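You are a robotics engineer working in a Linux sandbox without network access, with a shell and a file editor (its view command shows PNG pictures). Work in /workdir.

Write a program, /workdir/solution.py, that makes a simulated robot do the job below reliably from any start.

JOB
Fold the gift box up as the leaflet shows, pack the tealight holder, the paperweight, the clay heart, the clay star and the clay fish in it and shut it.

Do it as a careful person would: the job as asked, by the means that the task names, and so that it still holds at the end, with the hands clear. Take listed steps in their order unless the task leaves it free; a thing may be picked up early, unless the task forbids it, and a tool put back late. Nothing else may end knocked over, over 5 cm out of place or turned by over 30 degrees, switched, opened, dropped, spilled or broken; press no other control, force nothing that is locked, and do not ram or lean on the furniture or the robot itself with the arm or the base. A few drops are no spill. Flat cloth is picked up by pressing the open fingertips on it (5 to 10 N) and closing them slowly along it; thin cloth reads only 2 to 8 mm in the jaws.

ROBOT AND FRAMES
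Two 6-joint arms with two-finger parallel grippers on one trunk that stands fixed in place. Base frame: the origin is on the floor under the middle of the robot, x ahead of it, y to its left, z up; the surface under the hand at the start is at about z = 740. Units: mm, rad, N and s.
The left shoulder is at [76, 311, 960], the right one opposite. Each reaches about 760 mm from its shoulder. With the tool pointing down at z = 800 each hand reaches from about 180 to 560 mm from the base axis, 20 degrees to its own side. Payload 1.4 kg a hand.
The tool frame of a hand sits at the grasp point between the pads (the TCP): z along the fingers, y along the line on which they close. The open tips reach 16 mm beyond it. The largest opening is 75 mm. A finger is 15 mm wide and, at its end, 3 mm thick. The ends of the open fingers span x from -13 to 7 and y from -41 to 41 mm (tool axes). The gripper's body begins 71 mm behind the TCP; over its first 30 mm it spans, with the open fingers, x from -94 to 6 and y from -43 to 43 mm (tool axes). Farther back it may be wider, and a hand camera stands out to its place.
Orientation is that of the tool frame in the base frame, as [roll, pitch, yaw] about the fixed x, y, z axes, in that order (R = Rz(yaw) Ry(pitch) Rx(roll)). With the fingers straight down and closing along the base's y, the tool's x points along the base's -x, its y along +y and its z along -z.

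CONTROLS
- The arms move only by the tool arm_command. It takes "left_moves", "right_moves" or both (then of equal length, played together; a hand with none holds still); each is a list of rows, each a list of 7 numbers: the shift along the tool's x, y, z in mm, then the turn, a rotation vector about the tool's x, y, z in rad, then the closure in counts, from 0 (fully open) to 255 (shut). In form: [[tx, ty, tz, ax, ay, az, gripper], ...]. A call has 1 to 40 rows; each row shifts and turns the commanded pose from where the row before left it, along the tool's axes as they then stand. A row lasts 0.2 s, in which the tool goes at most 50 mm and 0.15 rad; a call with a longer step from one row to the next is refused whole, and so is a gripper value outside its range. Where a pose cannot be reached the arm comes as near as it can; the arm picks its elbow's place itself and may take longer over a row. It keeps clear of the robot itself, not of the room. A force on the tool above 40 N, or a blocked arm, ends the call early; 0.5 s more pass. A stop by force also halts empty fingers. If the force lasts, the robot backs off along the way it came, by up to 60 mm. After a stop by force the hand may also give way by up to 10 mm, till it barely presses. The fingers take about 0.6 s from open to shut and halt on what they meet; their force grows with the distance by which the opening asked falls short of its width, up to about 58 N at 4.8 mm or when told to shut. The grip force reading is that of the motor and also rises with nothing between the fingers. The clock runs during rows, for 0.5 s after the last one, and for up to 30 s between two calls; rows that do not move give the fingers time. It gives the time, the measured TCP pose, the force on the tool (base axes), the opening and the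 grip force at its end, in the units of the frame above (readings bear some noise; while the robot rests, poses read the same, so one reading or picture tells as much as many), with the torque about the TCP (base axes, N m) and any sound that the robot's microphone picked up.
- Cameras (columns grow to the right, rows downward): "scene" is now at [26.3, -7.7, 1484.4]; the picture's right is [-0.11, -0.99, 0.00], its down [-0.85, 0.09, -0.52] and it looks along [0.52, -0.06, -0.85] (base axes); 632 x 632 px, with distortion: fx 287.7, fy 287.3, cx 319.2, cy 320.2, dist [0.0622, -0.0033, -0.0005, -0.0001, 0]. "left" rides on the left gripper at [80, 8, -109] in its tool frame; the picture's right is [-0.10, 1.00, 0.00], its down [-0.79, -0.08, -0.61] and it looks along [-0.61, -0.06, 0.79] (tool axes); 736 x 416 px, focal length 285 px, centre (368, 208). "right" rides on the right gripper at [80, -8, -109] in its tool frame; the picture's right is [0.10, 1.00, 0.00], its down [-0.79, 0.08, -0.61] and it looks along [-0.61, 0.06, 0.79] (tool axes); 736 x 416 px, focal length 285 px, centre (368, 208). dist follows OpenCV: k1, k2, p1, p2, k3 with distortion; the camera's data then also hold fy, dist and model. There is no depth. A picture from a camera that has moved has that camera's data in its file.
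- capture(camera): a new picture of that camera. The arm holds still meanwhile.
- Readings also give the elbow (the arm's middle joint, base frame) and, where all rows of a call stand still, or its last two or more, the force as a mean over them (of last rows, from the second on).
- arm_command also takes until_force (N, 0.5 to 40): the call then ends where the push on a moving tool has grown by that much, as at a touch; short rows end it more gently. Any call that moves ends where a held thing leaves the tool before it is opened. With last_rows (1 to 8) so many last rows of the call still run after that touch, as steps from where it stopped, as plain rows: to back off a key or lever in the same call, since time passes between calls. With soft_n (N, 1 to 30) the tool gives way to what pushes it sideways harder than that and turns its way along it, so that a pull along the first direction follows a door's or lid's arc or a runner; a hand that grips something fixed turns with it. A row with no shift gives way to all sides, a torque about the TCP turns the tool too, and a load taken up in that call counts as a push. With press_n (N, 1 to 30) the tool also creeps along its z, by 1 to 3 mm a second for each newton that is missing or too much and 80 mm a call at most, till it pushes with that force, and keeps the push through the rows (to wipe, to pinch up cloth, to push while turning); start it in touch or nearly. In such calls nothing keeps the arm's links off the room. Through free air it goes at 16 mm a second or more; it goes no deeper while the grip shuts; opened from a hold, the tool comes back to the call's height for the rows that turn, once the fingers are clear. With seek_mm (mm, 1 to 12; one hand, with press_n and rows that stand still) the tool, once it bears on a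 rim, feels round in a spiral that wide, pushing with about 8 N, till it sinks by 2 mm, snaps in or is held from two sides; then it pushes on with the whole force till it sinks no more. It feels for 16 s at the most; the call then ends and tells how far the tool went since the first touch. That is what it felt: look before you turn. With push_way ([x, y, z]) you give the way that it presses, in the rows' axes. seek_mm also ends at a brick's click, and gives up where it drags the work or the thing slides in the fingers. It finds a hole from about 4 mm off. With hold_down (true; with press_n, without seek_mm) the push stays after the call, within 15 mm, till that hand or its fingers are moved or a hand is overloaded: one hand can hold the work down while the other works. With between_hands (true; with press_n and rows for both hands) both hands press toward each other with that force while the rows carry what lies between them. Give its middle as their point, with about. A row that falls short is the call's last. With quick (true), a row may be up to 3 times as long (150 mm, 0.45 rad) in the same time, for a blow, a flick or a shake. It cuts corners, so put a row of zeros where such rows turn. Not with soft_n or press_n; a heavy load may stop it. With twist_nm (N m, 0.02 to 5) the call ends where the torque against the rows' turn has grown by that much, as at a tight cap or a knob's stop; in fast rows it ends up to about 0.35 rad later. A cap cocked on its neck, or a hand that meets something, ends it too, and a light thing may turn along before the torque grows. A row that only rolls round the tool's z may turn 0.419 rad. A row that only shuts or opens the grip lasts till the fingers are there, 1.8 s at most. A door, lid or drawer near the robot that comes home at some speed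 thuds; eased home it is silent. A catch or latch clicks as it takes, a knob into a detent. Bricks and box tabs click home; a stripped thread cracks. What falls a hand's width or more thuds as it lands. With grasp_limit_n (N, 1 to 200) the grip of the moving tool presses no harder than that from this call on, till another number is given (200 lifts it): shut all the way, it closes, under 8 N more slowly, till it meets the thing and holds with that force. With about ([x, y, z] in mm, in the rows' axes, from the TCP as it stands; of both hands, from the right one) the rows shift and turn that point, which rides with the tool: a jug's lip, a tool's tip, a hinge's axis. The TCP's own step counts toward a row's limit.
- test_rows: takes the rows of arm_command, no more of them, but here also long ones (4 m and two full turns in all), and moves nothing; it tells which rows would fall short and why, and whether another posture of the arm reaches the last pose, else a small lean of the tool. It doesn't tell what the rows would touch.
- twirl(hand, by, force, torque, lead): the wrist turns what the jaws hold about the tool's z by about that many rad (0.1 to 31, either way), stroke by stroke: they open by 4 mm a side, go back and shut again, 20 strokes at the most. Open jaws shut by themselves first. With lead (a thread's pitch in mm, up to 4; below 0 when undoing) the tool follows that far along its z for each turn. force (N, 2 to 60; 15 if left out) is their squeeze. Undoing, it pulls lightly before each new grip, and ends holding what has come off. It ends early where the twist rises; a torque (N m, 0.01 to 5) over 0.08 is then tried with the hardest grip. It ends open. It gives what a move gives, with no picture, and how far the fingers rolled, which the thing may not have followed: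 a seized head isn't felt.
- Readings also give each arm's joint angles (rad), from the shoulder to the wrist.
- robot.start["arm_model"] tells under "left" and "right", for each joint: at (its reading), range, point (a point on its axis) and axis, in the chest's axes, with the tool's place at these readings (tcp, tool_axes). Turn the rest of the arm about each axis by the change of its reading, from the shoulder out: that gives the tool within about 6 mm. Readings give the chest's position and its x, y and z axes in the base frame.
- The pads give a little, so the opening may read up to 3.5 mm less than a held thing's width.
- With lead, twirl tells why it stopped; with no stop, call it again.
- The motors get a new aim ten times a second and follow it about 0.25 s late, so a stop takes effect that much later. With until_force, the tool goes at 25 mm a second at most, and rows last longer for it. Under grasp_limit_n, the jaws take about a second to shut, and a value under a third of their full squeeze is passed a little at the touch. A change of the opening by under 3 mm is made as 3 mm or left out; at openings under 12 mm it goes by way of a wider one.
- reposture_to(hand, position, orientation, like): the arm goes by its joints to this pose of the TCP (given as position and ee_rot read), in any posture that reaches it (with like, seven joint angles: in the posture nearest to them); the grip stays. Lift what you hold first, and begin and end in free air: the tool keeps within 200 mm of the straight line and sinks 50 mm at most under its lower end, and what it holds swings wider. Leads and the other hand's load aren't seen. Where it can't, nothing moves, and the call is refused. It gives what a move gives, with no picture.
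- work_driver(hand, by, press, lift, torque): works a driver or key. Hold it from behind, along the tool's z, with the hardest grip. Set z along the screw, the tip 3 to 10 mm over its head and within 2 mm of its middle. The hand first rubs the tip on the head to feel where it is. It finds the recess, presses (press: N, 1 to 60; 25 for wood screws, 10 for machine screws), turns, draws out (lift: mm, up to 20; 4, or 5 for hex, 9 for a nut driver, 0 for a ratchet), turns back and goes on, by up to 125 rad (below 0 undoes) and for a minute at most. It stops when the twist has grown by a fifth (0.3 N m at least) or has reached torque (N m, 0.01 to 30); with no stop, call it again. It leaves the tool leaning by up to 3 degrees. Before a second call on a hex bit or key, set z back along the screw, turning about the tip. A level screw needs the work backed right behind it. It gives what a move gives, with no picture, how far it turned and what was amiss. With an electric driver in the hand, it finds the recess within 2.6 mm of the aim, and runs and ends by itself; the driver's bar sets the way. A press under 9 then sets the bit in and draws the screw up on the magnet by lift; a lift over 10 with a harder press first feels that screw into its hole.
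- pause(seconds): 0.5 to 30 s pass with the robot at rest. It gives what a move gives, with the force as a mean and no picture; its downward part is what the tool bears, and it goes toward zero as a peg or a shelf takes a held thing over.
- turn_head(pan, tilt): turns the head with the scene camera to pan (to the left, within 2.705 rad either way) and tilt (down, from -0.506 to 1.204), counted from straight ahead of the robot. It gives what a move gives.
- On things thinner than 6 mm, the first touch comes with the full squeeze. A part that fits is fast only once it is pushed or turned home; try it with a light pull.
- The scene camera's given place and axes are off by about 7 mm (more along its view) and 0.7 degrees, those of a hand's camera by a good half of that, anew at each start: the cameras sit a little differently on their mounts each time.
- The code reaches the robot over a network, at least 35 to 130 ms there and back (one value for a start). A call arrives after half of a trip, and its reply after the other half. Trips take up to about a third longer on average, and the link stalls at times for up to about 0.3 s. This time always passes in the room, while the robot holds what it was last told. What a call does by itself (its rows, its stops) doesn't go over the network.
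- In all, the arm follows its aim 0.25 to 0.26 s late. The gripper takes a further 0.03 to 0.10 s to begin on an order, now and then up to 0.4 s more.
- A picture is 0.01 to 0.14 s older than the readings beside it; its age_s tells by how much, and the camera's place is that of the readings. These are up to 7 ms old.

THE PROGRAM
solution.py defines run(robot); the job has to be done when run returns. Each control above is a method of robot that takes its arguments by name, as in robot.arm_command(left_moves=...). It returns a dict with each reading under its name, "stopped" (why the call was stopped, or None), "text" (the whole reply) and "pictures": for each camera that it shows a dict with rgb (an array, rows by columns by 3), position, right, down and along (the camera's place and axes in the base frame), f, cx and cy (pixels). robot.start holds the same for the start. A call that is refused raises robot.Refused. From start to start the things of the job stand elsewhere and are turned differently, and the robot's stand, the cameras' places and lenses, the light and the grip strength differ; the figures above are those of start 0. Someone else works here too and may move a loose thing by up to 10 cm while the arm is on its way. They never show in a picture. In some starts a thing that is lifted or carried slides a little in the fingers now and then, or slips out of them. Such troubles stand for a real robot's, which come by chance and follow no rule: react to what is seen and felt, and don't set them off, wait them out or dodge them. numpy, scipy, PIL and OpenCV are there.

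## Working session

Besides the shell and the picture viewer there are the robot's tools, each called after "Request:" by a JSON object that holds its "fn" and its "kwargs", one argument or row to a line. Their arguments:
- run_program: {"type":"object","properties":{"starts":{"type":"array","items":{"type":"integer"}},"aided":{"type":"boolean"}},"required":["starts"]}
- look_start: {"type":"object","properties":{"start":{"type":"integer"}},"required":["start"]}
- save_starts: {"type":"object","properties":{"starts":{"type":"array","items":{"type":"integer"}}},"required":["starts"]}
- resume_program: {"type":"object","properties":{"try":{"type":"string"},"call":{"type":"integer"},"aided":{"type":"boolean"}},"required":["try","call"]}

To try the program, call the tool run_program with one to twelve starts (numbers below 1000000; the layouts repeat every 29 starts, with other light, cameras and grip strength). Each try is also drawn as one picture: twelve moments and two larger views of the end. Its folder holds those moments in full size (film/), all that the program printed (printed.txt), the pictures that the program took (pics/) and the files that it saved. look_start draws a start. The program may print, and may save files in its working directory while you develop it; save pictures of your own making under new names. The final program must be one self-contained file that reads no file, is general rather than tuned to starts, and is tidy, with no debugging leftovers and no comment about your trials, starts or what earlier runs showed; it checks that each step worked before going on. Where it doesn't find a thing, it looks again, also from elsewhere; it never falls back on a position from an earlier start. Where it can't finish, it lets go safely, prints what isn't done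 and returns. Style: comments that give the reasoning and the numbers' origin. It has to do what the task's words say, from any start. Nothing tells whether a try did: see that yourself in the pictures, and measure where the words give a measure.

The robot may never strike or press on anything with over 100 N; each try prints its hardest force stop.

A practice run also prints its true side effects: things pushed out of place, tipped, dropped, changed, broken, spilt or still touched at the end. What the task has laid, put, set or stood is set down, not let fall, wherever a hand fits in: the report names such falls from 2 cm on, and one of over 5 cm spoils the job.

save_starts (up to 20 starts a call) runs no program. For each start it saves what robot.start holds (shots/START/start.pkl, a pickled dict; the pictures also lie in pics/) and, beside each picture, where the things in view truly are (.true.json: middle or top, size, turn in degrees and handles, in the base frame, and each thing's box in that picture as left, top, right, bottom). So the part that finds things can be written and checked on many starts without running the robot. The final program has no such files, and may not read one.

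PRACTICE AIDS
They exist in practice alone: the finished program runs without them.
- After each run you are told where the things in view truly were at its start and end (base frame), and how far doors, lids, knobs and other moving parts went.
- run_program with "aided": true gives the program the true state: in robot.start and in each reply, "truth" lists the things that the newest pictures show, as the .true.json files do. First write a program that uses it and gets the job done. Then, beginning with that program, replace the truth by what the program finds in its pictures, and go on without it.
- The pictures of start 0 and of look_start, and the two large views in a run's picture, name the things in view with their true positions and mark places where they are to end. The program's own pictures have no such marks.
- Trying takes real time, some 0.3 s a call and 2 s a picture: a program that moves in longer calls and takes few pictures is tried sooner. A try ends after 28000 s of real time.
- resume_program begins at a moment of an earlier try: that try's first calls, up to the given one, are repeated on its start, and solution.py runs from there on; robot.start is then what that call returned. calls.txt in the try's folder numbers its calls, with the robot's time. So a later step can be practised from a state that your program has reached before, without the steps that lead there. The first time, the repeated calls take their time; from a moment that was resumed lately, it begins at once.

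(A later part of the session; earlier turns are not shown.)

```bash
cd /workdir; cat src/2see.py
```

```text
# ------------------------------------------------------------------ the box

# Box frame: origin under the middle of the floor, y toward the double front wall,
# x toward the far side. All sizes are measured on the flat blank.
CARD = 2.7
SIDE_X, SIDE_EDGE, EAR_Y, EAR_END = 96.5, 147.6, 83.3, 142.5
WALL_Y, TOP_Y, INNER_Y, INNER_EDGE = 86.7, 137.7, 144.5, 192.8
LID_END, FLAP_EDGE, WING_X, WING_EDGE = -300.8, -344.2, 92.3, 135.1

HALF_OUTLINE = [
    [(0, INNER_EDGE), (38, INNER_EDGE)], [(40, 195.8), (69, 195.8)], [(71, INNER_EDGE), (91, INNER_EDGE), (93.8, 145)],
    [(99, EAR_END), (135.6, EAR_END), (145.7, 122.4), (145.7, 84)], [(SIDE_EDGE, 83), (SIDE_EDGE, -83)],
    [(145.7, -84), (145.7, -122.4), (135.6, -EAR_END), (104, -EAR_END)],
    [(109.9, -152), (124, -170), (WING_EDGE, -191.6), (WING_EDGE, -278), (92.7, -294.9)],
    [(87.3, -302), (75.7, FLAP_EDGE), (0, FLAP_EDGE)], [(36, 77.1), (73, 77.1), (73, 81.5), (36, 81.5), (36, 77.1)]]


def blank_outline():
    """Points every 4 mm along the flat blank's outline and slots, with their outward normals."""
    points, normals = [], []
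    for line in HALF_OUTLINE:
        for a, b in zip(np.array(line[:-1], float), np.array(line[1:], float)):
            length = norm(b - a)
            along, count = (b - a) / length, int((length - 3) // 4)
            for i in range(count):
                x, y = a + along * (2 + (i + .5) / count * (length - 4))
                points += [(x, y, CARD), (-x, y, CARD)]
                normals += [(-along[1], along[0], 0), (along[1], along[0], 0)]
    return np.array(points), np.array(normals)


OUTLINE, OUTWARD = blank_outline()

# A panel: what it hangs on, the middle of its crease, the way it extends when flat, and its corners.
Panel = namedtuple("Panel", "parent hinge out corners")


def panel_table():
    def strip(parent, y, half, end, end_half):
        return Panel(parent, (0, y), (0, np.sign(y)), [(-half, y), (half, y), (end_half, end), (-end_half, end)])

    panels = {"front": strip("floor", WALL_Y, 96, TOP_Y, 96), "top": strip("front", TOP_Y, 96, INNER_Y, 94),
              "inner": strip("top", INNER_Y, 93.8, INNER_EDGE, 91), "back": strip("floor", -WALL_Y, 96, -TOP_Y, 96),
              "lid": strip("back", -TOP_Y, WING_X, LID_END, WING_X),
              "flap": strip("lid", LID_END, 87.3, FLAP_EDGE, 75.7)}
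    for name, sx in (("far", 1), ("near", -1)):
        panels[name + " side"] = Panel("floor", (sx * SIDE_X, 0), (sx, 0), np.array(
            [(SIDE_X, -EAR_Y), (SIDE_EDGE, -EAR_Y), (SIDE_EDGE, EAR_Y), (SIDE_X, EAR_Y)]) * [sx, 1])
        panels[name + " wing"] = Panel("lid", (sx * WING_X, -235), (sx, 0), np.array(
            [(WING_X, -142), (109.9, -152), (124, -170), (WING_EDGE, -191.6), (WING_EDGE, -278),
             (WING_X, -295)]) * [sx, 1])
        for end, sy in (("front", 1), ("back", -1)):
            panels[f"{name} {end} ear"] = Panel(name + " side", (sx * 122, sy * EAR_Y), (0, sy), np.array(
                [(99, EAR_Y), (145.7, EAR_Y), (145.7, 122.4), (135.6, EAR_END), (99, EAR_END)]) * [sx, sy])
    panels["floor"] = Panel(None, (0, 0), (0, 0),
                            [(-SIDE_X, -WALL_Y), (SIDE_X, -WALL_Y), (SIDE_X, WALL_Y), (-SIDE_X, WALL_Y)])
    return {name: Panel(parent, np.r_[hinge, CARD / 2], np.r_[out, 0.], np.c_[corners, np.full(len(corners), CARD / 2)])
            for name, (parent, hinge, out, corners) in panels.items()}


PANELS = panel_table()


def panel_pose(name, angles):
    """What the folds (degrees, by panel) do to a panel's points, in the box frame."""
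    parent, hinge, out, _ = PANELS[name]
    if parent is None:
        return np.eye(4)
    axes = turn(np.radians(angles[name]) * np.cross(out, UP))
    return panel_pose(parent, angles) @ frame(axes, hinge - axes @ hinge)


def length_of(name):
    panel = PANELS[name]
    return ((panel.corners - panel.hinge) @ panel.out).max()


def underside(name, reach, along=0.0, **angles):
    """A point on a panel's outer face, `reach` from its crease and `along` it; the way that the panel
    extends; and the way into it. Panels that are not named lie flat."""
    panel, pose = PANELS[name], panel_pose(name, {**dict.fromkeys(PANELS, 0), **angles})
    point = panel.hinge * [1, 1, 0] + reach * panel.out + along * np.abs(np.cross(panel.out, UP))
    return carry(pose, point), pose[:3, :3] @ panel.out, pose[:3, 2]


def rims(angles):
    """Points every 12 mm along the rims of all panels."""
    corners = [carry(panel_pose(name, angles), panel.corners) for name, panel in PANELS.items()]
    return np.vstack([np.linspace(a, b, int(norm(b - a) / 12) + 2)
                      for c in corners for a, b in zip(c, np.roll(c, 1, 0))])


# ----------------------------------------------------------------- pictures

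# The logarithms of red and of blue over green, less those of the table.
TINTS = {"table": (0, 0), "card": (.3, -.44), "clay fish": (-.2, .19), "tealight holder": (.16, -.17),
         "paperweight": (-.19, -.43), "clay heart": (.82, -.35), "clay star": (.27, -.83)}


class View:
    """A picture, its lens, the pose of its camera (columns: right, down, along) and the table's tint in it."""

    def __init__(self, picture, camera=None, cast=(0, 0)):
        self.picture = picture
        axes = np.column_stack([picture[key] for key in ("right", "down", "along")])
        self.camera = frame(turn(turn_of(axes)), picture["position"]) if camera is None else camera
        self.rgb = cv2.GaussianBlur(picture["rgb"].astype(np.float32), (0, 0), .7)
        red, blue = self.rgb[..., 0], self.rgb[..., 2]
        # Brown card is warm and the blue table cold, whatever the light.
        self.warmth = (red - blue) / (red + blue + 60)
        self.brown = red - .6 * blue
        # Colours are told apart beside the table's own, which takes the camera's colour cast out.
        green = self.rgb[..., 1]
        self.tint = np.log((self.rgb[..., ::2] + 6) / (green[..., None] + 6))
        nearest = norm((self.tint - cast)[..., None, :] - np.array(list(TINTS.values())), axis=-1).argmin(-1)
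        self.shows = {name: nearest == i for i, name in enumerate(TINTS)}
        # The black hands have the tint of the white holder.
        self.shows["tealight holder"] &= green > .6 * np.median(green[self.warmth <= max(-.06, self.warmth.min())])
        self.card, self.table = self.shows["card"], self.shows["table"]

    def pixels(self, points, camera=None):
        camera, lens = self.camera if camera is None else camera, self.picture
        d = (points - camera[:3, 3]) @ camera[:3, :3]
        depth = np.maximum(d[..., 2], 1)
        x, y = d[..., 0] / depth, d[..., 1] / depth
        if "dist" in lens:
            k1, k2, p1, p2, k3 = lens["dist"]
            r = np.minimum(x * x + y * y, 4)
            grow = 1 + r * (k1 + r * (k2 + r * k3))
            x, y = (x * grow + 2 * p1 * x * y + p2 * (r + 2 * x * x),
                    y * grow + 2 * p2 * x * y + p1 * (r + 2 * y * y))
        return np.stack([lens["f"] * x + lens["cx"], lens.get("fy", lens["f"]) * y + lens["cy"]], -1) - .5

    def normals(self, points, along, outward, camera=None):
        """Pixels of edge points and the edges' outward normals in the picture."""
        at = self.pixels(points, camera)
        tangent = self.pixels(points + along, camera) - at
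        normal = unit(np.c_[tangent[:, 1], -tangent[:, 0]] + 1e-9)
        side = np.sum(normal * (self.pixels(points + outward, camera) - at), 1)
        return at, normal * np.where(side < 0, -1, 1)[:, None]


def sample(image, pixels):
    """The image at these pixels (rows by columns by 2); NaN outside it."""
    pixels = np.clip(pixels, -9, 9999).astype(np.float32)
    return cv2.remap(image, pixels[..., 0], pixels[..., 1], cv2.INTER_LINEAR, borderValue=(np.nan,) * 3)


def peak(values, index):
    """The fraction of a step by which each row's true peak lies beside index."""
    rows = np.arange(len(index))
    a, b, c = values[rows, index - 1], values[rows, index], values[rows, index + 1]
    return np.clip(.5 * (a - c) / np.minimum(a - 2 * b + c, -1e-6), -1, 1)


def outline_edges(view, camera, reach):
    """Where card meets table within reach (pixels) of the outline, for a camera pose in the box frame."""
    at, normal = view.normals(OUTLINE, np.cross([0, 0, 1], OUTWARD), OUTWARD, camera)
    steps = np.arange(-reach - 3, reach + 3.1, .5)
    line = at[:, None] + normal[:, None] * steps[:, None]
    warmth, brown = sample(view.warmth, line), sample(view.brown, line)
    inside, outside = warmth[:, :-12], np.minimum(warmth[:, 12:], warmth[:, 9:-3])
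    slope, steps = np.nan_to_num(brown[:, 4:-8] - brown[:, 8:-4]), steps[6:-6]
    score = slope * (inside > .03) * (outside < 0) * (inside - outside > .13) * (1 - .3 * np.abs(steps) / reach)
    best = np.clip(score.argmax(1), 1, len(steps) - 2)
    return at + normal * (steps[best] + .5 * peak(slope, best))[:, None], normal, score.max(1) > 6


def fit_outline(view, camera, reaches):
    """The camera's pose in the box frame from the flat blank's outline.
    Returns it with its 6 x 6 weight, the number of edge points that agree and their scatter."""
    scale = np.array([30, 30, 30, .1, .1, .1])
    for reach in reaches:
        edges, normal, found = outline_edges(view, camera, reach)
        if found.sum() < 30:
            return camera, None, 0, 9.0
        fit = least_squares(lambda x: np.r_[np.sum((view.pixels(OUTLINE[found], camera @ small(x)) - edges[found])
                                                   * normal[found], 1), x / scale],
                            np.zeros(6), loss="cauchy", f_scale=max(.5, reach / 6), x_scale=scale, max_nfev=15)
        camera = camera @ small(fit.x)
    good = fit.fun[:-6][np.abs(fit.fun[:-6]) < 1.2]
    return camera, fit.jac.T @ fit.jac, len(good), float(np.sqrt(np.mean(good ** 2))) if len(good) else 9.0


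def search_outline(view, camera, degrees):
    """The camera's pose in the box frame when it may be turned by that many degrees from the one given."""
    inside, outside = (np.nan_to_num(cv2.GaussianBlur(m.astype(np.float32), (0, 0), 3))
                       for m in (view.warmth > .06, view.warmth < -.06))
    grid = np.radians(np.arange(-degrees, degrees + .1, 1.5))
    tries = [camera @ frame(turn([a, b, c])) for a in grid for b in grid for c in grid[::2]]
    a, b = (np.array([view.pixels(OUTLINE[::3] + d * OUTWARD[::3], c) for c in tries]) for d in (-7, 7))
    score = np.nan_to_num(sample(inside, a) * sample(outside, b)).sum(1)
    fits = [fit_outline(view, tries[i], (20, 12, 6, 3, 3)) for i in np.argsort(-score)[:12:3]]
    return max(fits, key=lambda fit: fit[2] / (fit[3] + .15))


def table_tints(view, camera):
    """The table's tints just outside the flat blank, for a camera pose in the box frame."""
    at = view.pixels(OUTLINE + 12 * OUTWARD, camera)[:, None]
    return sample(view.tint, at)[sample(view.warmth, at) < -.02]


def table_map(view, image, xs, ys, z=TABLE):
    """The image laid onto the level z: rows along xs, columns along ys."""
    x, y = np.meshgrid(xs, ys, indexing="ij")
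    return sample(image, view.pixels(np.stack([x, y, np.full_like(x, z)], -1)))


def find_blank(view):
    """The flat blank's pose by the scene camera's given pose, and that camera's true pose beside it."""
    cell = 4.0
    xs, ys = np.arange(-200, 1200, cell), np.arange(-800, 900, cell)
    warmth = np.nan_to_num(table_map(view, view.warmth, xs, ys))
    level = np.clip(warmth / .08, -1, 1).astype(np.float32)
    best, half = (-np.inf,), 100
    for yaw in np.radians(np.arange(-180, 180, 3)):
        pattern = np.zeros((2 * half + 1,) * 2, np.float32)
        for offset, value in ((-20, 1), (-7, 1), (7, -1), (20, -1)):
            cells = np.round((OUTLINE + offset * OUTWARD) @ turn([0, 0, yaw]).T / cell).astype(int) + half
            np.add.at(pattern, (cells[:, 0], cells[:, 1]), value)
        _, score, _, (column, row) = cv2.minMaxLoc(cv2.matchTemplate(level, pattern, cv2.TM_CCORR))
        best = max(best, (score, xs[row + half], ys[column + half], yaw))
    camera, _, count, scatter = fit_outline(view, inv(on_table(*best[1:])) @ view.camera, (8, 5, 3, 3))
    if count < 200 or scatter > .5:
        return None
    seen = view.camera @ inv(camera)
    box = on_table(seen[0, 3], seen[1, 3], yaw_of(seen))
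    return box, box @ camera


def finger_outline(gap):
    """Points and directions along both fingertips' outlines, as a hand camera sees them."""
    corners = np.array([(TIP_FRONT, 6.0, -3.5), (TIP_FRONT, TIP_THICK, TIP_Z), (TIP_FRONT, 0, TIP_Z),
                        (TIP_BACK, 0, TIP_Z + .2), (-27.7, 0, -13.4)]) + [0, gap / 2, 0]
    shares = (np.linspace(.05, .9, 14), np.linspace(.3, .7, 5), np.linspace(.2, .8, 6), np.linspace(.1, .8, 12))
    points = np.vstack([a + np.outer(s, b - a) for a, b, s in zip(corners, corners[1:], shares)])
    along = np.vstack([np.tile(unit(b - a), (len(s), 1)) for a, b, s in zip(corners, corners[1:], shares)])
    return np.vstack([points, points * [1, -1, 1]]), np.vstack([along, along * [-1, 1, -1]])


def finger_edges(views, mount, gap):
    """The fingertips' outlines. They stand still in a hand's pictures, so the median shows them best."""
    grey = np.log(np.median([view.picture["rgb"].mean(2) for view in views], 0) + 10).astype(np.float32)
    points, along = finger_outline(gap)
    at = views[0].pixels(points, mount)
    tangent = views[0].pixels(points + along, mount) - at
    normal = unit(np.c_[-tangent[:, 1], tangent[:, 0]])
    shifts = np.stack(np.meshgrid(*[np.arange(-24, 25.)] * 2), -1).reshape(-1, 1, 2)
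    steps = np.arange(-3.5, 3.6, .25)
    for finger in np.split(np.arange(len(points)), 2):
        here, out = at[finger], 1.5 * normal[finger]
        contrast = np.minimum(sample(grey, here + shifts + out) - sample(grey, here + shifts - out), .7)
        here = here + shifts[np.nan_to_num(contrast).sum(1).argmax()]
        light = np.exp(sample(grey, here[:, None] + normal[finger][:, None] * steps[:, None]))
        rise = light[:, 4:] - light[:, :-4]
        weight = np.maximum(rise - .5 * rise.max(1, keepdims=True), 0) + 1e-9
        at[finger] = here + normal[finger] * (weight @ steps[2:-2] / weight.sum(1))[:, None]
    return points, at, normal


class Sighting:
    """One true pose of a hand camera, with the readings at that moment."""

    def __init__(self, arm, camera, weight):
        self.joints, self.torque = arm.joints, arm.gravity(arm.joints)
        self.rounding = inv(arm.chain(arm.joints)[0]) @ arm.reading
        self.camera = camera
        # Edge points err by 0.5 px as they share their errors; the joints' play adds 0.4 mm and 0.1 degrees.
        spread = inv(weight) * .5 ** 2 + np.diag(np.square([.4] * 3 + [.0018] * 3))
        self.whiten = inv(np.linalg.cholesky(spread))

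    def miss(self, arm, fix):
        way = inv(self.camera) @ arm.true_pose(self.joints, fix, self.torque) @ self.rounding \
            @ arm.given_mount @ small(fix[12:18])
        return self.whiten @ np.r_[way[:3, 3], turn_of(way)]


def fit_arm(arm, sightings, view=None, fingers=None):
    """Fits the arm's corrections; returns each sighting's miss in standard deviations."""
    def misses(x):
        fix = arm.USUAL + x * arm.SPREAD
        parts = [s.miss(arm, fix) for s in sightings]
        if fingers is not None:
            points, edges, normal = fingers
            parts.append(np.sum((view.pixels(points, arm.given_mount @ small(fix[12:18])) - edges) * normal, 1) / .8)
        # Soft bounds keep one bad picture from spoiling the fit.
        r = np.concatenate(parts)
        return np.r_[r / (1 + (r / 4) ** 2) ** .25, x]

    fit = least_squares(misses, (arm.fix - arm.USUAL) / arm.SPREAD, max_nfev=20, ftol=1e-4)
    arm.fix = arm.USUAL + fit.x * arm.SPREAD
    arm.aim = arm.true_pose(arm.aim_joints)
    return np.array([np.sqrt(np.mean(s.miss(arm, arm.fix) ** 2)) for s in sightings])


class Table:
    """The table top and the leaflet that stands on it, from a scene picture of the flat blank."""

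    XS, YS = np.arange(100, 1100, 3.0), np.arange(-900, 900, 3.0)

    def __init__(self, view, box):
        def mapped(mask):
            return (table_map(view, mask.astype(np.float32), self.XS, self.YS) > .5).astype(np.uint8)

        blue = cv2.morphologyEx(mapped(view.table), cv2.MORPH_OPEN, np.ones((5, 5)))
        blank = np.zeros_like(blue)
        cv2.fillConvexPoly(blank, cv2.convexHull(self.cells(carry(box, OUTLINE + 6 * OUTWARD)).astype(np.int32)), 1)
        parts = cv2.connectedComponents(blue | blank)[1]
        own = (parts == parts[blank > 0][0]) & (blue > 0)
        self.rim = cv2.convexHull(cv2.findNonZero(own.astype(np.uint8)))
        top = cv2.fillConvexPoly(np.zeros_like(blue), self.rim, 1)
        # What hides the table beyond the blank's middle, and is wider than an item, is the leaflet.
        coloured = sum(view.shows[name] for name in ITEMS if name != "tealight holder")
        items = mapped(cv2.dilate(coloured.astype(np.uint8), np.ones((3, 3))))
        hidden = top & ~(blue | blank | items) & (self.XS > box[0, 3])[:, None]
        hidden = cv2.morphologyEx(hidden, cv2.MORPH_OPEN, np.ones((1, 30)))
        covered = cv2.dilate(cv2.morphologyEx(top & ~blue & ~blank, cv2.MORPH_OPEN, np.ones((25, 60))), np.ones((9, 9)))
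        hidden &= covered
        # Only before the bare table is card sure to be card:
        # the table's wooden edge and the leaflet's drawings are brown, too.
        rows, columns = np.nonzero(cv2.erode(top, np.ones((3, 3))) & ~covered)
        at = view.pixels(np.c_[self.XS[rows], self.YS[columns], np.full(len(rows), TABLE)])
        backdrop = np.zeros(view.table.shape, np.uint8)
        backdrop[tuple(np.clip(np.round(at[:, ::-1]).astype(int), 0, np.subtract(backdrop.shape, 1)).T)] = 1
        self.backdrop = cv2.morphologyEx(backdrop, cv2.MORPH_CLOSE, np.ones((3, 3))) > 0
        self.leaflet, self.half_width = on_table(2000, 0, 0), 0
        xs, ys = self.XS[hidden.argmax(0)][hidden.any(0)], self.YS[hidden.any(0)]
        if len(ys) > 50:
            # Its foot is the straight line that most of the hidden part's near border follows.
            lines = [np.polyfit(ys[[i, i + 40]], xs[[i, i + 40]], 1) for i in range(0, len(ys) - 40, 3)]
            foot = max((np.abs(np.polyval(line, ys) - xs) < 5 + 50 * min(0, .3 - abs(line[0])) for line in lines),
                       key=np.sum)
            line, middle = np.polyfit(ys[foot], xs[foot], 1), (ys[foot][0] + ys[foot][-1]) / 2
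            self.leaflet = on_table(np.polyval(line, middle), middle, -np.arctan(line[0]))
            # It is an A3 sheet; what is not seen of its width may be on either side.
            self.half_width = max(np.ptp(ys[foot]) / 2, 425 - np.ptp(ys[foot]) / 2)

    def cells(self, points):
        return (np.asarray(points, float)[..., 1::-1] - [self.YS[0], self.XS[0]]) / 3

    def inside(self, point):
        """How many mm a point lies within the table's edge."""
        return 3 * cv2.pointPolygonTest(self.rim, tuple(self.cells(point)), True)

    def off_leaflet(self, balls):
        """By how many mm balls stay before or beside the leaflet, which leans back by 30 degrees."""
        x, y, z = carry(inv(self.leaflet), balls[:, :3]).T
        return (np.maximum(.46 * z - .89 * x, np.abs(y) - self.half_width) - balls[:, 3]).min()


# The items' heights (mm) and areas (square mm), in the order of packing.
ITEMS = {"clay fish": (16, 1400), "tealight holder": (19, 2370), "paperweight": (18, 1880),
         "clay heart": (16, 1430), "clay star": (16, 1200)}
Item = namedtuple("Item", "middle footprint")


def find_item(view, name, allowed, level=TABLE):
    """An item's middle and footprint (points around that middle), or None. `allowed` tells where it can be.
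    A picture shows an item's flanks too; its footprint is what its outline covers both low and high."""
    height, area = ITEMS[name]
    mask = cv2.morphologyEx(view.shows[name].astype(np.uint8), cv2.MORPH_OPEN, np.ones((3, 3)))
    mask = cv2.morphologyEx(mask, cv2.MORPH_CLOSE, np.ones((3, 3)))
    cv2.drawContours(mask, cv2.findContours(mask, cv2.RETR_EXTERNAL, cv2.CHAIN_APPROX_SIMPLE)[0], -1, 1, -1)
    xs, ys = np.arange(120, 950, 1.5), np.arange(-750, 750, 1.5)
    low, high = (table_map(view, mask.astype(np.float32), xs, ys, level + share * height) > .5 for share in (.15, .85))
    count, parts, stats, middles = cv2.connectedComponentsWithStats((low & high).astype(np.uint8))
    ring = np.array([42 * about("z", degrees)[:, 0] for degrees in range(0, 360, 10)])
    found, ground = [], (view.table | view.card).astype(np.float32)
    for i in range(1, count):
        middle = np.array([xs[0] + 1.5 * middles[i, 1], ys[0] + 1.5 * middles[i, 0], level])
        size = stats[i, 4] * 1.5 ** 2 / area
        # A gleam on the robot may have an item's colour, but no table or card around it.
        if .35 < size < 1.6 and max(stats[i, 2:4]) * 1.5 < 85 and allowed(middle) \
                and np.nan_to_num(sample(ground, view.pixels(middle + ring)[None])).mean() > .25:
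            rows, columns = np.nonzero(parts == i)
            found.append((abs(np.log(size)), i, Item(middle, np.c_[xs[rows], ys[columns]] - middle[:2])))
    return min(found)[2] if found else None


class Tracker:
    """Finds the box's pose and folds by drawing it and comparing the drawing with a picture.
    The comparison is on brownness: none on the table, much on lying card, less on standing card."""

    FINE = 3         # the drawing's pixels to one of the picture

    def __init__(self, view, box, backdrop):
        self.view, self.backdrop = view, backdrop
        near = view.pixels(carry(box, [(x, y, z) for x in (-200, 200) for y in (-400, 250) for z in (0, 110)]))
        self.corner = np.maximum(near.min(0).astype(int), 0)
        window = np.s_[self.corner[1]:int(near[:, 1].max()), self.corner[0]:int(near[:, 0].max())]
        card, table = view.card[window], view.table[window]
        self.seen = sum(weight * (image - np.median(image[table]))
                        / (np.percentile(image[card], 70) - np.median(image[table]))
                        for weight, image in ((.6, view.brown[window]), (.4, view.warmth[window]))).astype(np.float32)
        # The robot, the items and the room say nothing about the box; the blurred rim of the card does.
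        # The fish's blurred rim has the table's colour.
        fish = cv2.dilate(cv2.erode(view.shows["clay fish"][window].astype(np.uint8), np.ones((3, 3))),
                          np.ones((11, 11)))
        either = cv2.morphologyEx((card | table).astype(np.uint8), cv2.MORPH_CLOSE, np.ones((5, 5)))
        self.known = (either > fish) & backdrop[window]
        self.fine = cv2.resize(self.seen, None, fx=self.FINE, fy=self.FINE)

    @staticmethod
    def solids(angles):
        return [carry(panel_pose(name, angles), np.vstack([panel.corners + side * CARD / 2 * UP for side in (-1, 1)]))
                for name, panel in PANELS.items()]

    def paint(self, box, angles):
        """A picture of panel numbers, and how bright each panel is likely to be."""
        labels, solids = np.zeros(self.fine.shape, np.uint8), [carry(box, solid) for solid in self.solids(angles)]
        eye, shades = self.view.camera[:3, 3], np.zeros(len(solids) + 1)
        # Seen from above, the higher panel hides the lower, and of two walls the nearer hides the farther.
        middles = np.array([solid.mean(0) for solid in solids])
        for i in np.argsort(middles[:, 2] - .04 * norm((middles - eye)[:, :2], axis=1)):
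            at = (self.view.pixels(solids[i]) - self.corner + .5) * self.FINE - .5
            cv2.fillConvexPoly(labels, cv2.convexHull(np.round(at * 16).astype(np.int32)), int(i) + 1, shift=4)
            normal = unit(solids[i][len(solids[i]) // 2] - solids[i][0])
            shades[i + 1] = .6 + .4 * np.clip(normal[2] * np.sign(normal @ (eye - solids[i][0])), -.3, 1)
        return labels, shades

    def shrink(self, drawing):
        return cv2.resize(drawing.astype(np.float32), self.seen.shape[::-1], interpolation=cv2.INTER_AREA)

    def locate(self, box, angles):
        """The pose, within 160 mm and 36 degrees of the one given, at which the box's outline matches best."""
        half, steps = 110, 4.0 * np.arange(-150, 151)
        xs, ys = box[0, 3] + steps, box[1, 3] + steps
        contrast = (self.view.card.astype(np.float32) - self.view.table) * self.backdrop
        level = np.nan_to_num(table_map(self.view, contrast, xs, ys))
        shape, (column, row) = np.zeros(self.view.card.shape, np.float32), self.corner
        height, width = self.seen.shape
        shape[row:row + height, column:column + width] = self.shrink(self.paint(box, angles)[0] > 0)
        shape = np.nan_to_num(table_map(self.view, shape, xs[40:-40], ys[40:-40]))
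        pattern, best = shape - cv2.GaussianBlur(shape, (0, 0), 4), (-np.inf,)
        for degrees in np.arange(-36, 37, 1.5):
            turned = cv2.warpAffine(pattern, cv2.getRotationMatrix2D((half, half), degrees, 1), pattern.shape)
            _, score, _, (column, row) = cv2.minMaxLoc(cv2.matchTemplate(level, turned, cv2.TM_CCORR))
            best = max(best, (score, xs[row + half], ys[column + half], yaw_of(box) + np.radians(degrees)))
        return on_table(*best[1:])

    def misses(self, box, angles, shades=None):
        """The drawing less the picture. Unless given, the panels' shades are drawn toward those seen."""
        labels, likely = self.paint(box, angles)
        if shades is None:
            on = (labels > 0) & np.kron(self.known, np.ones((self.FINE,) * 2, bool))
            count, total = (np.bincount(labels[on], w, len(likely)) for w in (None, self.fine[on]))
            shades = np.clip((total + 300 * likely) / (count + 300), likely - .2, likely + .2) * (likely > 0)
        drawing = self.shrink(shades.astype(np.float32)[labels])
        return (cv2.GaussianBlur(drawing, (0, 0), .95) - self.seen)[self.known], shades

    def cost(self, state):
        return np.log1p((self.misses(*state)[0] / .25) ** 2).sum()

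    def misfit(self, box, angles):
        """The share of the picture on and around the box that contradicts the drawing."""
        around = cv2.dilate(self.shrink(self.paint(box, angles)[0] > 0), np.ones((9, 9)))[self.known] > .5
        return np.sum(np.abs(self.misses(box, angles)[0][around]) > .55) / (around.sum() + 200)

    def refine(self, box, angles, loose):
        """Fits the pose, and the angles of the loose panels, by Gauss-Newton steps."""
        def moved(x):
            return box @ frame(turn([0, 0, x[2] / 200]), [x[0], x[1], 0]), \
                {**angles, **{name: angles[name] + 1.5 * d for name, d in zip(loose, x[3:])}}

        for _ in range(4):
            miss, shades = self.misses(box, angles)
            slope = np.array([self.misses(*moved(x), shades)[0] - self.misses(*moved(-x), shades)[0]
                              for x in np.eye(3 + len(loose))]) / 2
            weighted = slope / (1 + (miss / .25) ** 2)
            step = np.linalg.solve(weighted @ slope.T + .01 * np.eye(len(slope)), -weighted @ miss)
            box, angles = moved(np.clip(step, -4, 4))
        return box, angles

    def fit(self, box, angles, guesses):
        """The pose and the folds that suit the picture best, whether the box has stayed or moved.
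        Each guess gives the angles of some panels; the first and the last differ most."""
        folds = [{**angles, **guess} for guess in guesses]

        def settled(box):
            return self.refine(*min(((box, fold) for fold in folds), key=self.cost), list(guesses[0]))

        best = settled(box)
        for stride in (len(folds) - 1 or 1, 2):
            moved = min(((self.locate(box, fold), fold) for fold in [best[1]] + folds[::stride]), key=self.cost)
            best = min(best, settled(self.refine(*moved, [])[0]), key=self.cost)
            if self.misfit(*best) < .012:
                break
        return best
```

```bash
cd /workdir; cat src/dev.py; cat src/3station.py
```

```text
import pickle, glob, os, builtins, time, traceback
np.set_printoptions(precision=1, suppress=True, linewidth=170)
LOG = []
def log(*a):
    with open('out.txt', 'a') as f: builtins.print(*a, file=f)
LONG = {'right side': 'near side', 'left side': 'far side', 'right front ear': 'near front ear', 'left front ear': 'far front ear', 'right back ear': 'near back ear', 'left back ear': 'far back ear', 'front wall': 'front', 'wall top': 'top', 'inner wall': 'inner', 'back wall': 'back', 'lid': 'lid', 'lid flap': 'flap', 'right lid wing': 'near wing', 'left lid wing': 'far wing'}
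def print(*a): pass
def ab(n): return ''.join(w[0] for w in n.split()) if ' ' in n else n
def th_of(reply): return {t['name']: t for t in reply.get('truth', [])}
def ang(reply): return {LONG[k[9:]]: t['now'] for k, t in th_of(reply).items() if 'now' in t}
def keep(j, camera, reply):
    j.shot = reply
    LOG.append((camera, dict(box=j.box, angles=dict(j.angles), cam=j.scene_camera, state={a.name: (a.pose @ a.mount) for a in j.arms.values()}), reply))
def true_box(j, reply):
    b = th_of(reply).get('gift box')
    if not b: return ''
    if not hasattr(j, 'off'): j.off = j.box[:2, 3] - b['centre'][:2]
    return f"err {j.box[:2, 3] - j.off - b['centre'][:2]} {(np.degrees(yaw_of(j.box)) - b['yaw']) % 360 - 180:.1f}" + (f" tilt {b['tilt']}" if b['tilt'] else '')
def true_item(j, name):
    t = th_of(j.shot).get(name)
    return t and hasattr(j, 'off') and f"err {j.items[name].middle[:2] - j.off - t['centre'][:2]}"
def seen(j, loose, misfit):
    A = ang(j.shot)
    log(f" look {j.reply['time']:.0f} box {j.box[:2, 3]} {np.degrees(yaw_of(j.box)):.1f}", true_box(j, j.shot), f"fit {misfit:.3f}", *[f"{ab(n)}={j.angles[n]:.0f}({A.get(n, '')})" for n in loose], 'no:' + ','.join(n[-5:] for n in ITEMS if n not in j.items) if len(j.items) < 5 else '')
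def changes(j):
    A = ang(j.reply); old = getattr(j, 'last_ang', {}); j.last_ang = {**old, **A}
    return ' '.join(f"{ab(n)}={v}" for n, v in A.items() if abs(v - old.get(n, 0)) > 1.5)
def note(j, what, arm, aim, extra=None, tilt=False):
    A = ang(j.reply); old = getattr(j, 'last_ang', {}); j.last_ang = {**old, **A}
    miss = arm.miss(aim) @ j.box[:3, :3]
    if what == 'hover' and norm(miss) < 6: return
    log(f"    {what} {arm.name[0]} miss {miss}", '' if extra is None else f"x {extra @ j.box[:3, :3]}", f"gap {arm.gap} {arm.squeeze}", f"tilt {np.degrees(turn_of(aim.pose[:3, :3] @ arm.pose[:3, :3].T)) @ j.box[:3, :3]}" if tilt else '', *[f"{ab(n)}={v}" for n, v in A.items() if abs(v - old.get(n, 0)) > 1.5], true_box(j, j.reply) if what in ('tuck', 'dwelt', 'met', 'pushed', 'home') else '', f"y {j.box[1, 3]:.0f}" if what in ('tuck', 'home') else '', reach_of(j) if what in ('tuck', 'met') and j.angles['back'] > 20 else '')
def reach_of(j):
    A = j.last_ang; p, on, inn = underside('flap', 0, back=A['back'], lid=A['lid'], flap=A['flap']); d = carry(inv(j.box) @ j.left.pose, tip_of(j.left.pose[:3, :3], j.box[:3, 1], j.left.gap)) - p
    return f"r {d @ on:.0f} in {d @ inn:.1f}"
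class Counting:
    def __init__(s, robot): s.r = robot; s.n = 0; s.start = robot.start; s.Refused = robot.Refused
    def __getattr__(s, k):
        f = getattr(s.r, k)
        def g(*a, **kw):
            s.n += 1; return f(*a, **kw)
        return g
def mark(j, index):
    d = {k: v for k, v in j.__dict__.items() if k not in ('robot', 'reply', 'shot', 'left', 'right', 'arms', 'parked', 'table', 'items')}
    d.update(items={n: tuple(i) for n, i in j.items.items()}, arms={n: a.__dict__ for n, a in j.arms.items()}, parked=[a.name for a in j.parked], table=j.table and j.table.__dict__, calls=j.robot.n)
    pickle.dump(d, open(f'state_{index}.pkl', 'wb'))
def load(j, run, index):
    d = pickle.load(open(glob.glob(f'/workdir/runs/{run}*/state_{index}.pkl')[0], 'rb'))
    for n, a in d.pop('arms').items(): j.arms[n].__dict__.update(a)
    j.items = {n: Item(*i) for n, i in d.pop('items').items()}
    j.parked = {j.arms[n] for n in d.pop('parked')}; j.table = Table.__new__(Table); j.table.__dict__.update(d.pop('table')); j.table.__dict__.setdefault('leaflet', on_table(600, 143, 0)); j.table.__dict__.setdefault('half_width', 212); j.robot.n = d.pop('calls'); j.__dict__.update(d)
def run(robot):
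    j = Job(Counting(robot)); steps = j.steps(); t0 = time.time()
    if FROM:
        hits = [d for d in glob.glob(f'/workdir/runs/{FROM[0]}*') for m in re.finditer(rf'== {FROM[1]} .*call \d+, (\d+) s', open(d + '/out.txt').read()) if abs(int(m[1]) - robot.start['time']) < 4]
        log('from', hits); load(j, os.path.basename(hits[0]), FROM[1])
    try:
        for index, (name, step) in list(enumerate(steps))[FROM[1] if FROM else 0:UPTO]:
            mark(j, index); log(f"== {index} {name} (call {j.robot.n}, {j.reply['time']:.0f} s, real {time.time() - t0:.0f}, near {getattr(j, 'nearest', 0):.0f})"); j.nearest = 999
            step()
        mark(j, index + 1); log(f"== DONE call {j.robot.n} real {time.time() - t0:.0f}")
    except Exception as e:
        log('== FAILED', repr(e) if isinstance(e, Trouble) else traceback.format_exc()[-900:])
    pickle.dump(LOG, open('log.pkl', 'wb'))


# ------------------------------------------------- moving about and looking

def tip_of(axes, toward, opening):
    """The lowest corner (tool axes) of the fingertip that lies toward that direction."""
    x = np.interp(axes[2, 0], [-.05, .05], [TIP_FRONT, TIP_BACK])
    return np.array([x, np.sign(axes[:, 1] @ toward) * opening / 2, TIP_Z])


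def raised(aim, height):
    return Aim(frame(origin=height * UP) @ aim.pose, aim.opening)


def as_balls(points, radius):
    return np.c_[points, np.full(len(points), radius)]


# One way to do a step: the mm that it has to spare, how well it is liked, the arm, and its lists of Aims.
Plan = namedtuple("Plan", "margin score arm parts")


class Station(Rig):
    """Knows where the table, the box and the items are, and takes the hands among them."""

    def __init__(self, robot):
        super().__init__(robot)
        self.box, self.table, self.scene_camera = np.eye(4), None, None
        self.angles, self.misfit = dict.fromkeys(PANELS, 0.0), 0.0
        self.items, self.casts, self.tries = {}, {}, dict.fromkeys(ITEMS, 0)
        self.parked = set()

    def put(self, axes, place, opening=0.0, toward=(0, 0, 0), force=(0, 0, 0)):
        """The Aim that has one fingertip at a place, pushing with a force (all in the box frame)."""
        tip, turned = axes @ tip_of(axes, np.array(toward, float), opening), self.box[:3, :3]
        return Aim(self.box @ frame(axes, place - tip), opening, np.r_[turned @ force, turned @ np.cross(tip, force)])

    def card_balls(self, folds={}):
        points = rims(self.angles | folds)
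        return as_balls(carry(self.box, points[points[:, 2] > 8]), 2)

    def margin(self, arm, aims):
        """The mm by which Aims keep clear of the arm's limits, of the robot's front and of the leaflet."""
        least, joints = np.inf, None
        for aim in aims:
            joints, miss = arm.solve(aim.pose, joints, aim.push)
            if miss > .5:
                return -10 - miss
            least = min(least, arm.room(joints), arm.room(arm.wound(joints, aim.push)),
                        self.table.off_leaflet(arm.balls(joints, aim.opening)))
        return least

    def rate(self, arm, parts, dislike=0.0):
        """A Plan from lists of Aims. More than 20 mm to spare is no better than 20."""
        margin = self.margin(arm, [aim for part in parts for aim in part[:-1:3] + part[-1:]])
        return Plan(margin, min(margin, 20) - dislike, arm, parts)

    def swept(self, arm, aims, commanded=False):
        """Balls that cover the arm at all the Aims, or where its commands then are."""
        balls, joints = [], None
        for aim in aims:
            joints = arm.solve(aim.pose, joints)[0]
            balls.append(arm.balls(joints, aim.opening, aim.push if commanded else None))
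        return np.vstack(balls or np.zeros((1, 0, 4)))

    def route(self, arm, goal, loaded=False):
        """Rows to an Aim by way of the joints, which never meet a limit so. The shoulder lifts the hand
        and its load over the items (20 mm high) and over the card that stands."""
        self.parked.discard(arm)
        first, last, card = arm.aim_joints, arm.solve(goal.pose)[0], self.card_balls()
        path = np.linspace(first, last, int(np.abs(last - first).max() / .08) + 2)
        load = np.array([(x, y, 8) for x in (-22, 22) for y in (-18, 18)] if loaded else np.zeros((0, 3)))

        def lifted(joints, lift):
            return np.clip(joints + [0, -lift, 0, lift, 0, 0], *(arm.limits + [.03, -.03]).T)

        def clear(joints):
            balls = np.vstack([arm.balls(joints, max(goal.opening, arm.opening)),
                               as_balls(carry(arm.true_pose(joints), load), 9)])
            return (balls[:, 2] - balls[:, 3]).min() > TABLE + 28 and apart(balls, card) > 15

        def in_reach(joints):
            """Draws the hand back from the leaflet, or takes it out from the robot's front, by the elbow."""
            for _ in range(12):
                at_leaflet = self.table is not None and self.table.off_leaflet(arm.balls(joints, OPEN)) < 8
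                way = int(at_leaflet) - int(arm.off_front(joints) < 2.5)
                if way == 0:
                    break
                joints = np.clip(joints + way * np.array([0, -.03, .05, -.02, 0, 0]), *(arm.limits + [.03, -.03]).T)
            return joints

        path = [first] + [in_reach(joints) for joints in path[1:-1]] + [last]
        lifts = maximum_filter1d([next((lift for lift in np.arange(0, .7, .025) if clear(lifted(joints, lift))), .7)
                                  for joints in path], 5)
        poses = [arm.true_pose(lifted(joints, lift)) for joints, lift in zip(path, lifts)]
        return self.track(arm, [Aim(poses[0])] + [Aim(pose, goal.opening) for pose in poses[1:] + [goal.pose]],
                          25 if loaded else 35)

    def travel(self, arm, goal, loaded=False):
        """Takes a hand through free air to an Aim."""
        self.play({arm: self.route(arm, goal, loaded)}, carrying=loaded)
        note(self, "hover", arm, goal)  # DEV

    def travel_together(self, goals, **options):
        """Takes the hands to their Aims. Where their ways come close, one sets off later."""
        routes = {arm: self.route(arm, goal) for arm, goal in goals.items()}
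        if len(routes) == 2:
            first, second = ([self.swept(arm, [aim]) for aim in route] for arm, route in routes.items())
            room, rows = np.array([[apart(a, b) for b in second] for a in first]), np.arange(-60, 60)
            delay = max(range(-len(second), len(first)), key=lambda delay: -abs(delay) / 4 + min(
                25, room[np.clip(rows, 0, len(first) - 1), np.clip(rows - delay, 0, len(second) - 1)].min()))
            routes = {arm: route[:1] * wait + route for (arm, route), wait in zip(routes.items(), (-delay, delay))}
        self.play(routes, **options)

    @staticmethod
    def rest(arm):
        """Up and out to the side, clear of the box and of the scene camera's view."""
        return frame(stance(180 + 30 * arm.side), [290, 500 * arm.side, TABLE + 200])

    def park(self, *arms):
        arms = [arm for arm in arms or self.arms.values() if arm not in self.parked]
        if arms:
            self.travel_together({arm: Aim(self.rest(arm), arm.opening) for arm in arms}, grasp_limit_n=200)
            self.parked.update(arms)

    def let_go(self, arm):
        """Eases a push off, then lifts the hand from where it has got to."""
        above = max(0, arm.pose[2, 3] - arm.aim[2, 3])
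        self.move(arm, [raised(Aim(arm.aim), above + height) for height in (4, 34)], 14)

    def back_out(self, arm):
        """Eases a push off, opens jaws that hold something, and draws the hand back and up."""
        gripping = arm.squeeze > 2 and arm.opening > 0 or 1 < arm.gap > arm.opening + 1
        here = Aim(arm.pose, min(OPEN, arm.gap + 16) if gripping else arm.opening)
        back = Aim(here.pose @ frame(origin=[0, 0, -12]), here.opening)
        self.move(arm, [here] * 4 + [back, raised(back, 45)], 12)
        arm.settle()

    def retreat(self):
        """After a trouble the hands go to rest; the one that holds the box down lets go last.
        Where they are in each other's way, they take turns."""
        arms = sorted(set(self.arms.values()) - self.parked, key=lambda arm: (norm(arm.push[:3]), arm.name))
        self.unsure.update(arms)
        for step in [partial(self.back_out, arm) for arm in arms] \
                + [partial(self.park, *arms) for arms in ((), [self.right], [self.left], [self.right])]:
            try:
                step()
            except Trouble as trouble:
                print(f"While the hands backed out: {trouble}")

    def regain(self):
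        """Rows only tell changes, so an arm that a stop has left unsure is given its resting pose anew."""
        for arm in sorted(self.unsure, key=lambda arm: arm.name):
            joints = arm.solve(self.rest(arm))[0]
            pose = arm.chain(joints)[0]
            try:
                self.take(self.robot.reposture_to(
                    hand=arm.name, position=pose[:3, 3].tolist(), like=np.insert(joints, 2, 0).tolist(),
                    orientation=Rotation.from_matrix(pose[:3, :3]).as_euler("xyz").tolist()))
            except self.robot.Refused as refusal:
                print(f"The {arm.name} hand cannot go to rest: {refusal}")
                continue
            arm.command, arm.aim, arm.aim_joints, arm.push = pose, self.rest(arm), joints, np.zeros(6)
            self.parked.add(arm)
            self.unsure.remove(arm)

    def safely(self, action):
        """Whether an action went without trouble. If not, the hands are back at rest."""
        try:
            action()
            return True
        except Trouble as trouble:
            print(f"Trouble: {trouble}")
            log("TROUBLE", trouble)  # DEV
            self.retreat()
            self.regain()
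            return False

    def survey(self):
        """Finds the flat blank. The head then stays as it is, so the scene camera's pose stays known."""
        self.safely(self.park)
        for pan, tilt in ((0, 1.0), (0, .85), (.25, 1.0), (-.25, 1.0)):
            self.take(self.robot.turn_head(pan=pan, tilt=tilt))
            view = View(self.picture("scene"))
            found = find_blank(view)
            if found:
                self.box, self.scene_camera = found
                self.casts["scene"] = np.median(table_tints(view, inv(self.box) @ self.scene_camera), 0)
                view = View(view.picture, self.scene_camera, self.casts["scene"])
                self.table = Table(view, self.box)
                self.spot_items(view)
                return
        raise Trouble("the flat blank is not in sight")

    def view(self, arm=None):
        """A new picture from a hand's camera, or from the scene camera."""
        name, camera = (arm.name, arm.pose @ arm.mount) if arm else ("scene", self.scene_camera)
        return View(self.picture(name), camera, self.casts[name])

    def on_floor(self, point):
        return np.all(np.abs(carry(inv(self.box), point)[:2]) < [SIDE_X, WALL_Y])

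    def find(self, view, name, near=None):
        """An item on the table or on the box's floor; with `near`, within 130 mm of that place."""
        def allowed(middle):
            return self.table.inside(middle) > -15 and self.table.off_leaflet(as_balls([middle], 0)) > -15 \
                and (near is None or norm((middle - near)[:2]) < 130)

        item = find_item(view, name, allowed)
        x, y, _ = carry(inv(self.box), item.middle) if item else (999, 0, 0)
        return find_item(view, name, allowed, TABLE + CARD) if abs(x) < SIDE_X and LID_END < y < WALL_Y else item

    def spot_items(self, view):
        self.items = {name: item for name in ITEMS if (item := self.find(view, name))}

    def look(self, guesses=({},)):
        """Parks the hands and finds the box, the folds that the guesses name, and the items."""
        self.park()
        view = self.view()
        for _ in range(3):
            before, tracker = self.box, Tracker(view, self.box, self.table.backdrop)
            self.box, angles = tracker.fit(self.box, self.angles, guesses)
            if norm((self.box - before)[:3, 3]) < 30:
                break
        self.angles, self.misfit = angles, tracker.misfit(self.box, angles)
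        self.spot_items(view)
        seen(self, list(guesses[0]), self.misfit)  # DEV

    def box_moved(self):
        """Someone may have moved the box while the hands were on their way."""
        misfit = Tracker(self.view(), self.box, self.table.backdrop).misfit(self.box, self.angles)
        if misfit > .02: log("   misfit", round(misfit, 3))  # DEV
        return misfit > .07

    def check_box(self):
        if self.box_moved():
            raise Trouble("the box is no longer where it was")

    def viewpoints(self, arm):
        """Postures over the blank that differ as much as they can, in the order of a short tour."""
        s, postures = arm.side, []
        for facing in np.arange(180 - 120, 180 + 121, 30):
            for lean_x, lean_y in ((0, 0), (-25, 0), (0, 30 * s), (-20, 38 * s), (10, 15 * s), (-10, -15 * s)):
                for target, height in (((-30, 60 * s - 40), 110), ((30, 130 * s - 70), 90),
                                       ((20, -30), 140), ((-60, -110 * s - 30), 100)):
                    axes = self.box[:3, :3] @ stance(facing, lean_x, lean_y)
                    # The target lies a little beyond the fingertips in the picture.
                    sight, camera = axes @ [-.42, 0, .91], axes @ arm.given_mount[:3, 3]
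                    spot = carry(self.box, [*target, 0])
                    pose = frame(axes, spot + sight * (height + camera[2]) / sight[2] - camera)
                    if sight[2] < -.6 and self.margin(arm, [Aim(pose, OPEN)]) > 22:
                        postures.append(arm.solve(pose)[0])
        joints = np.array(postures) * [2, 2, 1.5, 1.5, 2, .8]
        chosen = [int(norm(joints - joints.mean(0), axis=1).argmin())]
        while len(chosen) < 10:
            chosen.append(int(norm(joints[:, None] - joints[chosen], axis=2).min(1).argmax()))
        tour = [chosen.pop(0)]
        while chosen:
            tour.append(chosen.pop(int(norm(joints[chosen] - joints[tour[-1]], axis=1).argmin())))
        return [postures[i] for i in tour]

    def calibrate(self, arm):
        """The readings are off by degrees, but the blank's outline tells the hand camera's true pose."""
        sightings, views, tints = [], [], []
        for posture in self.viewpoints(arm):
            if not self.safely(partial(self.travel, arm, Aim(arm.true_pose(posture), OPEN))):
                continue
            view = View(self.picture(arm.name))
            guess = inv(self.box) @ arm.pose @ arm.mount
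            camera, weight, count, scatter = search_outline(view, guess, 9 if len(sightings) < 1 else 4.5)
            log(arm.name, count, round(scatter, 2), (camera[:3, 3] - guess[:3, 3]).round(1))  # DEV
            views.append(view)
            if count >= 70 and scatter < .35:
                sightings.append(Sighting(arm, self.box @ camera, weight))
                tints.extend(table_tints(view, camera))
                fit_arm(arm, sightings)
        misses = fit_arm(arm, sightings, views[0], finger_edges(views, arm.given_mount, OPEN))
        log(misses.round(1), np.degrees(arm.fix[:6]).round(1), arm.fix[6:9].round(1), arm.fix[12:15].round(1))  # DEV
        self.safely(self.park)
        if np.sum(misses < 3) < 5:
            raise Trouble(f"the {arm.name} hand's camera does not make out the blank")
        self.casts[arm.name] = np.median(tints, 0)
```

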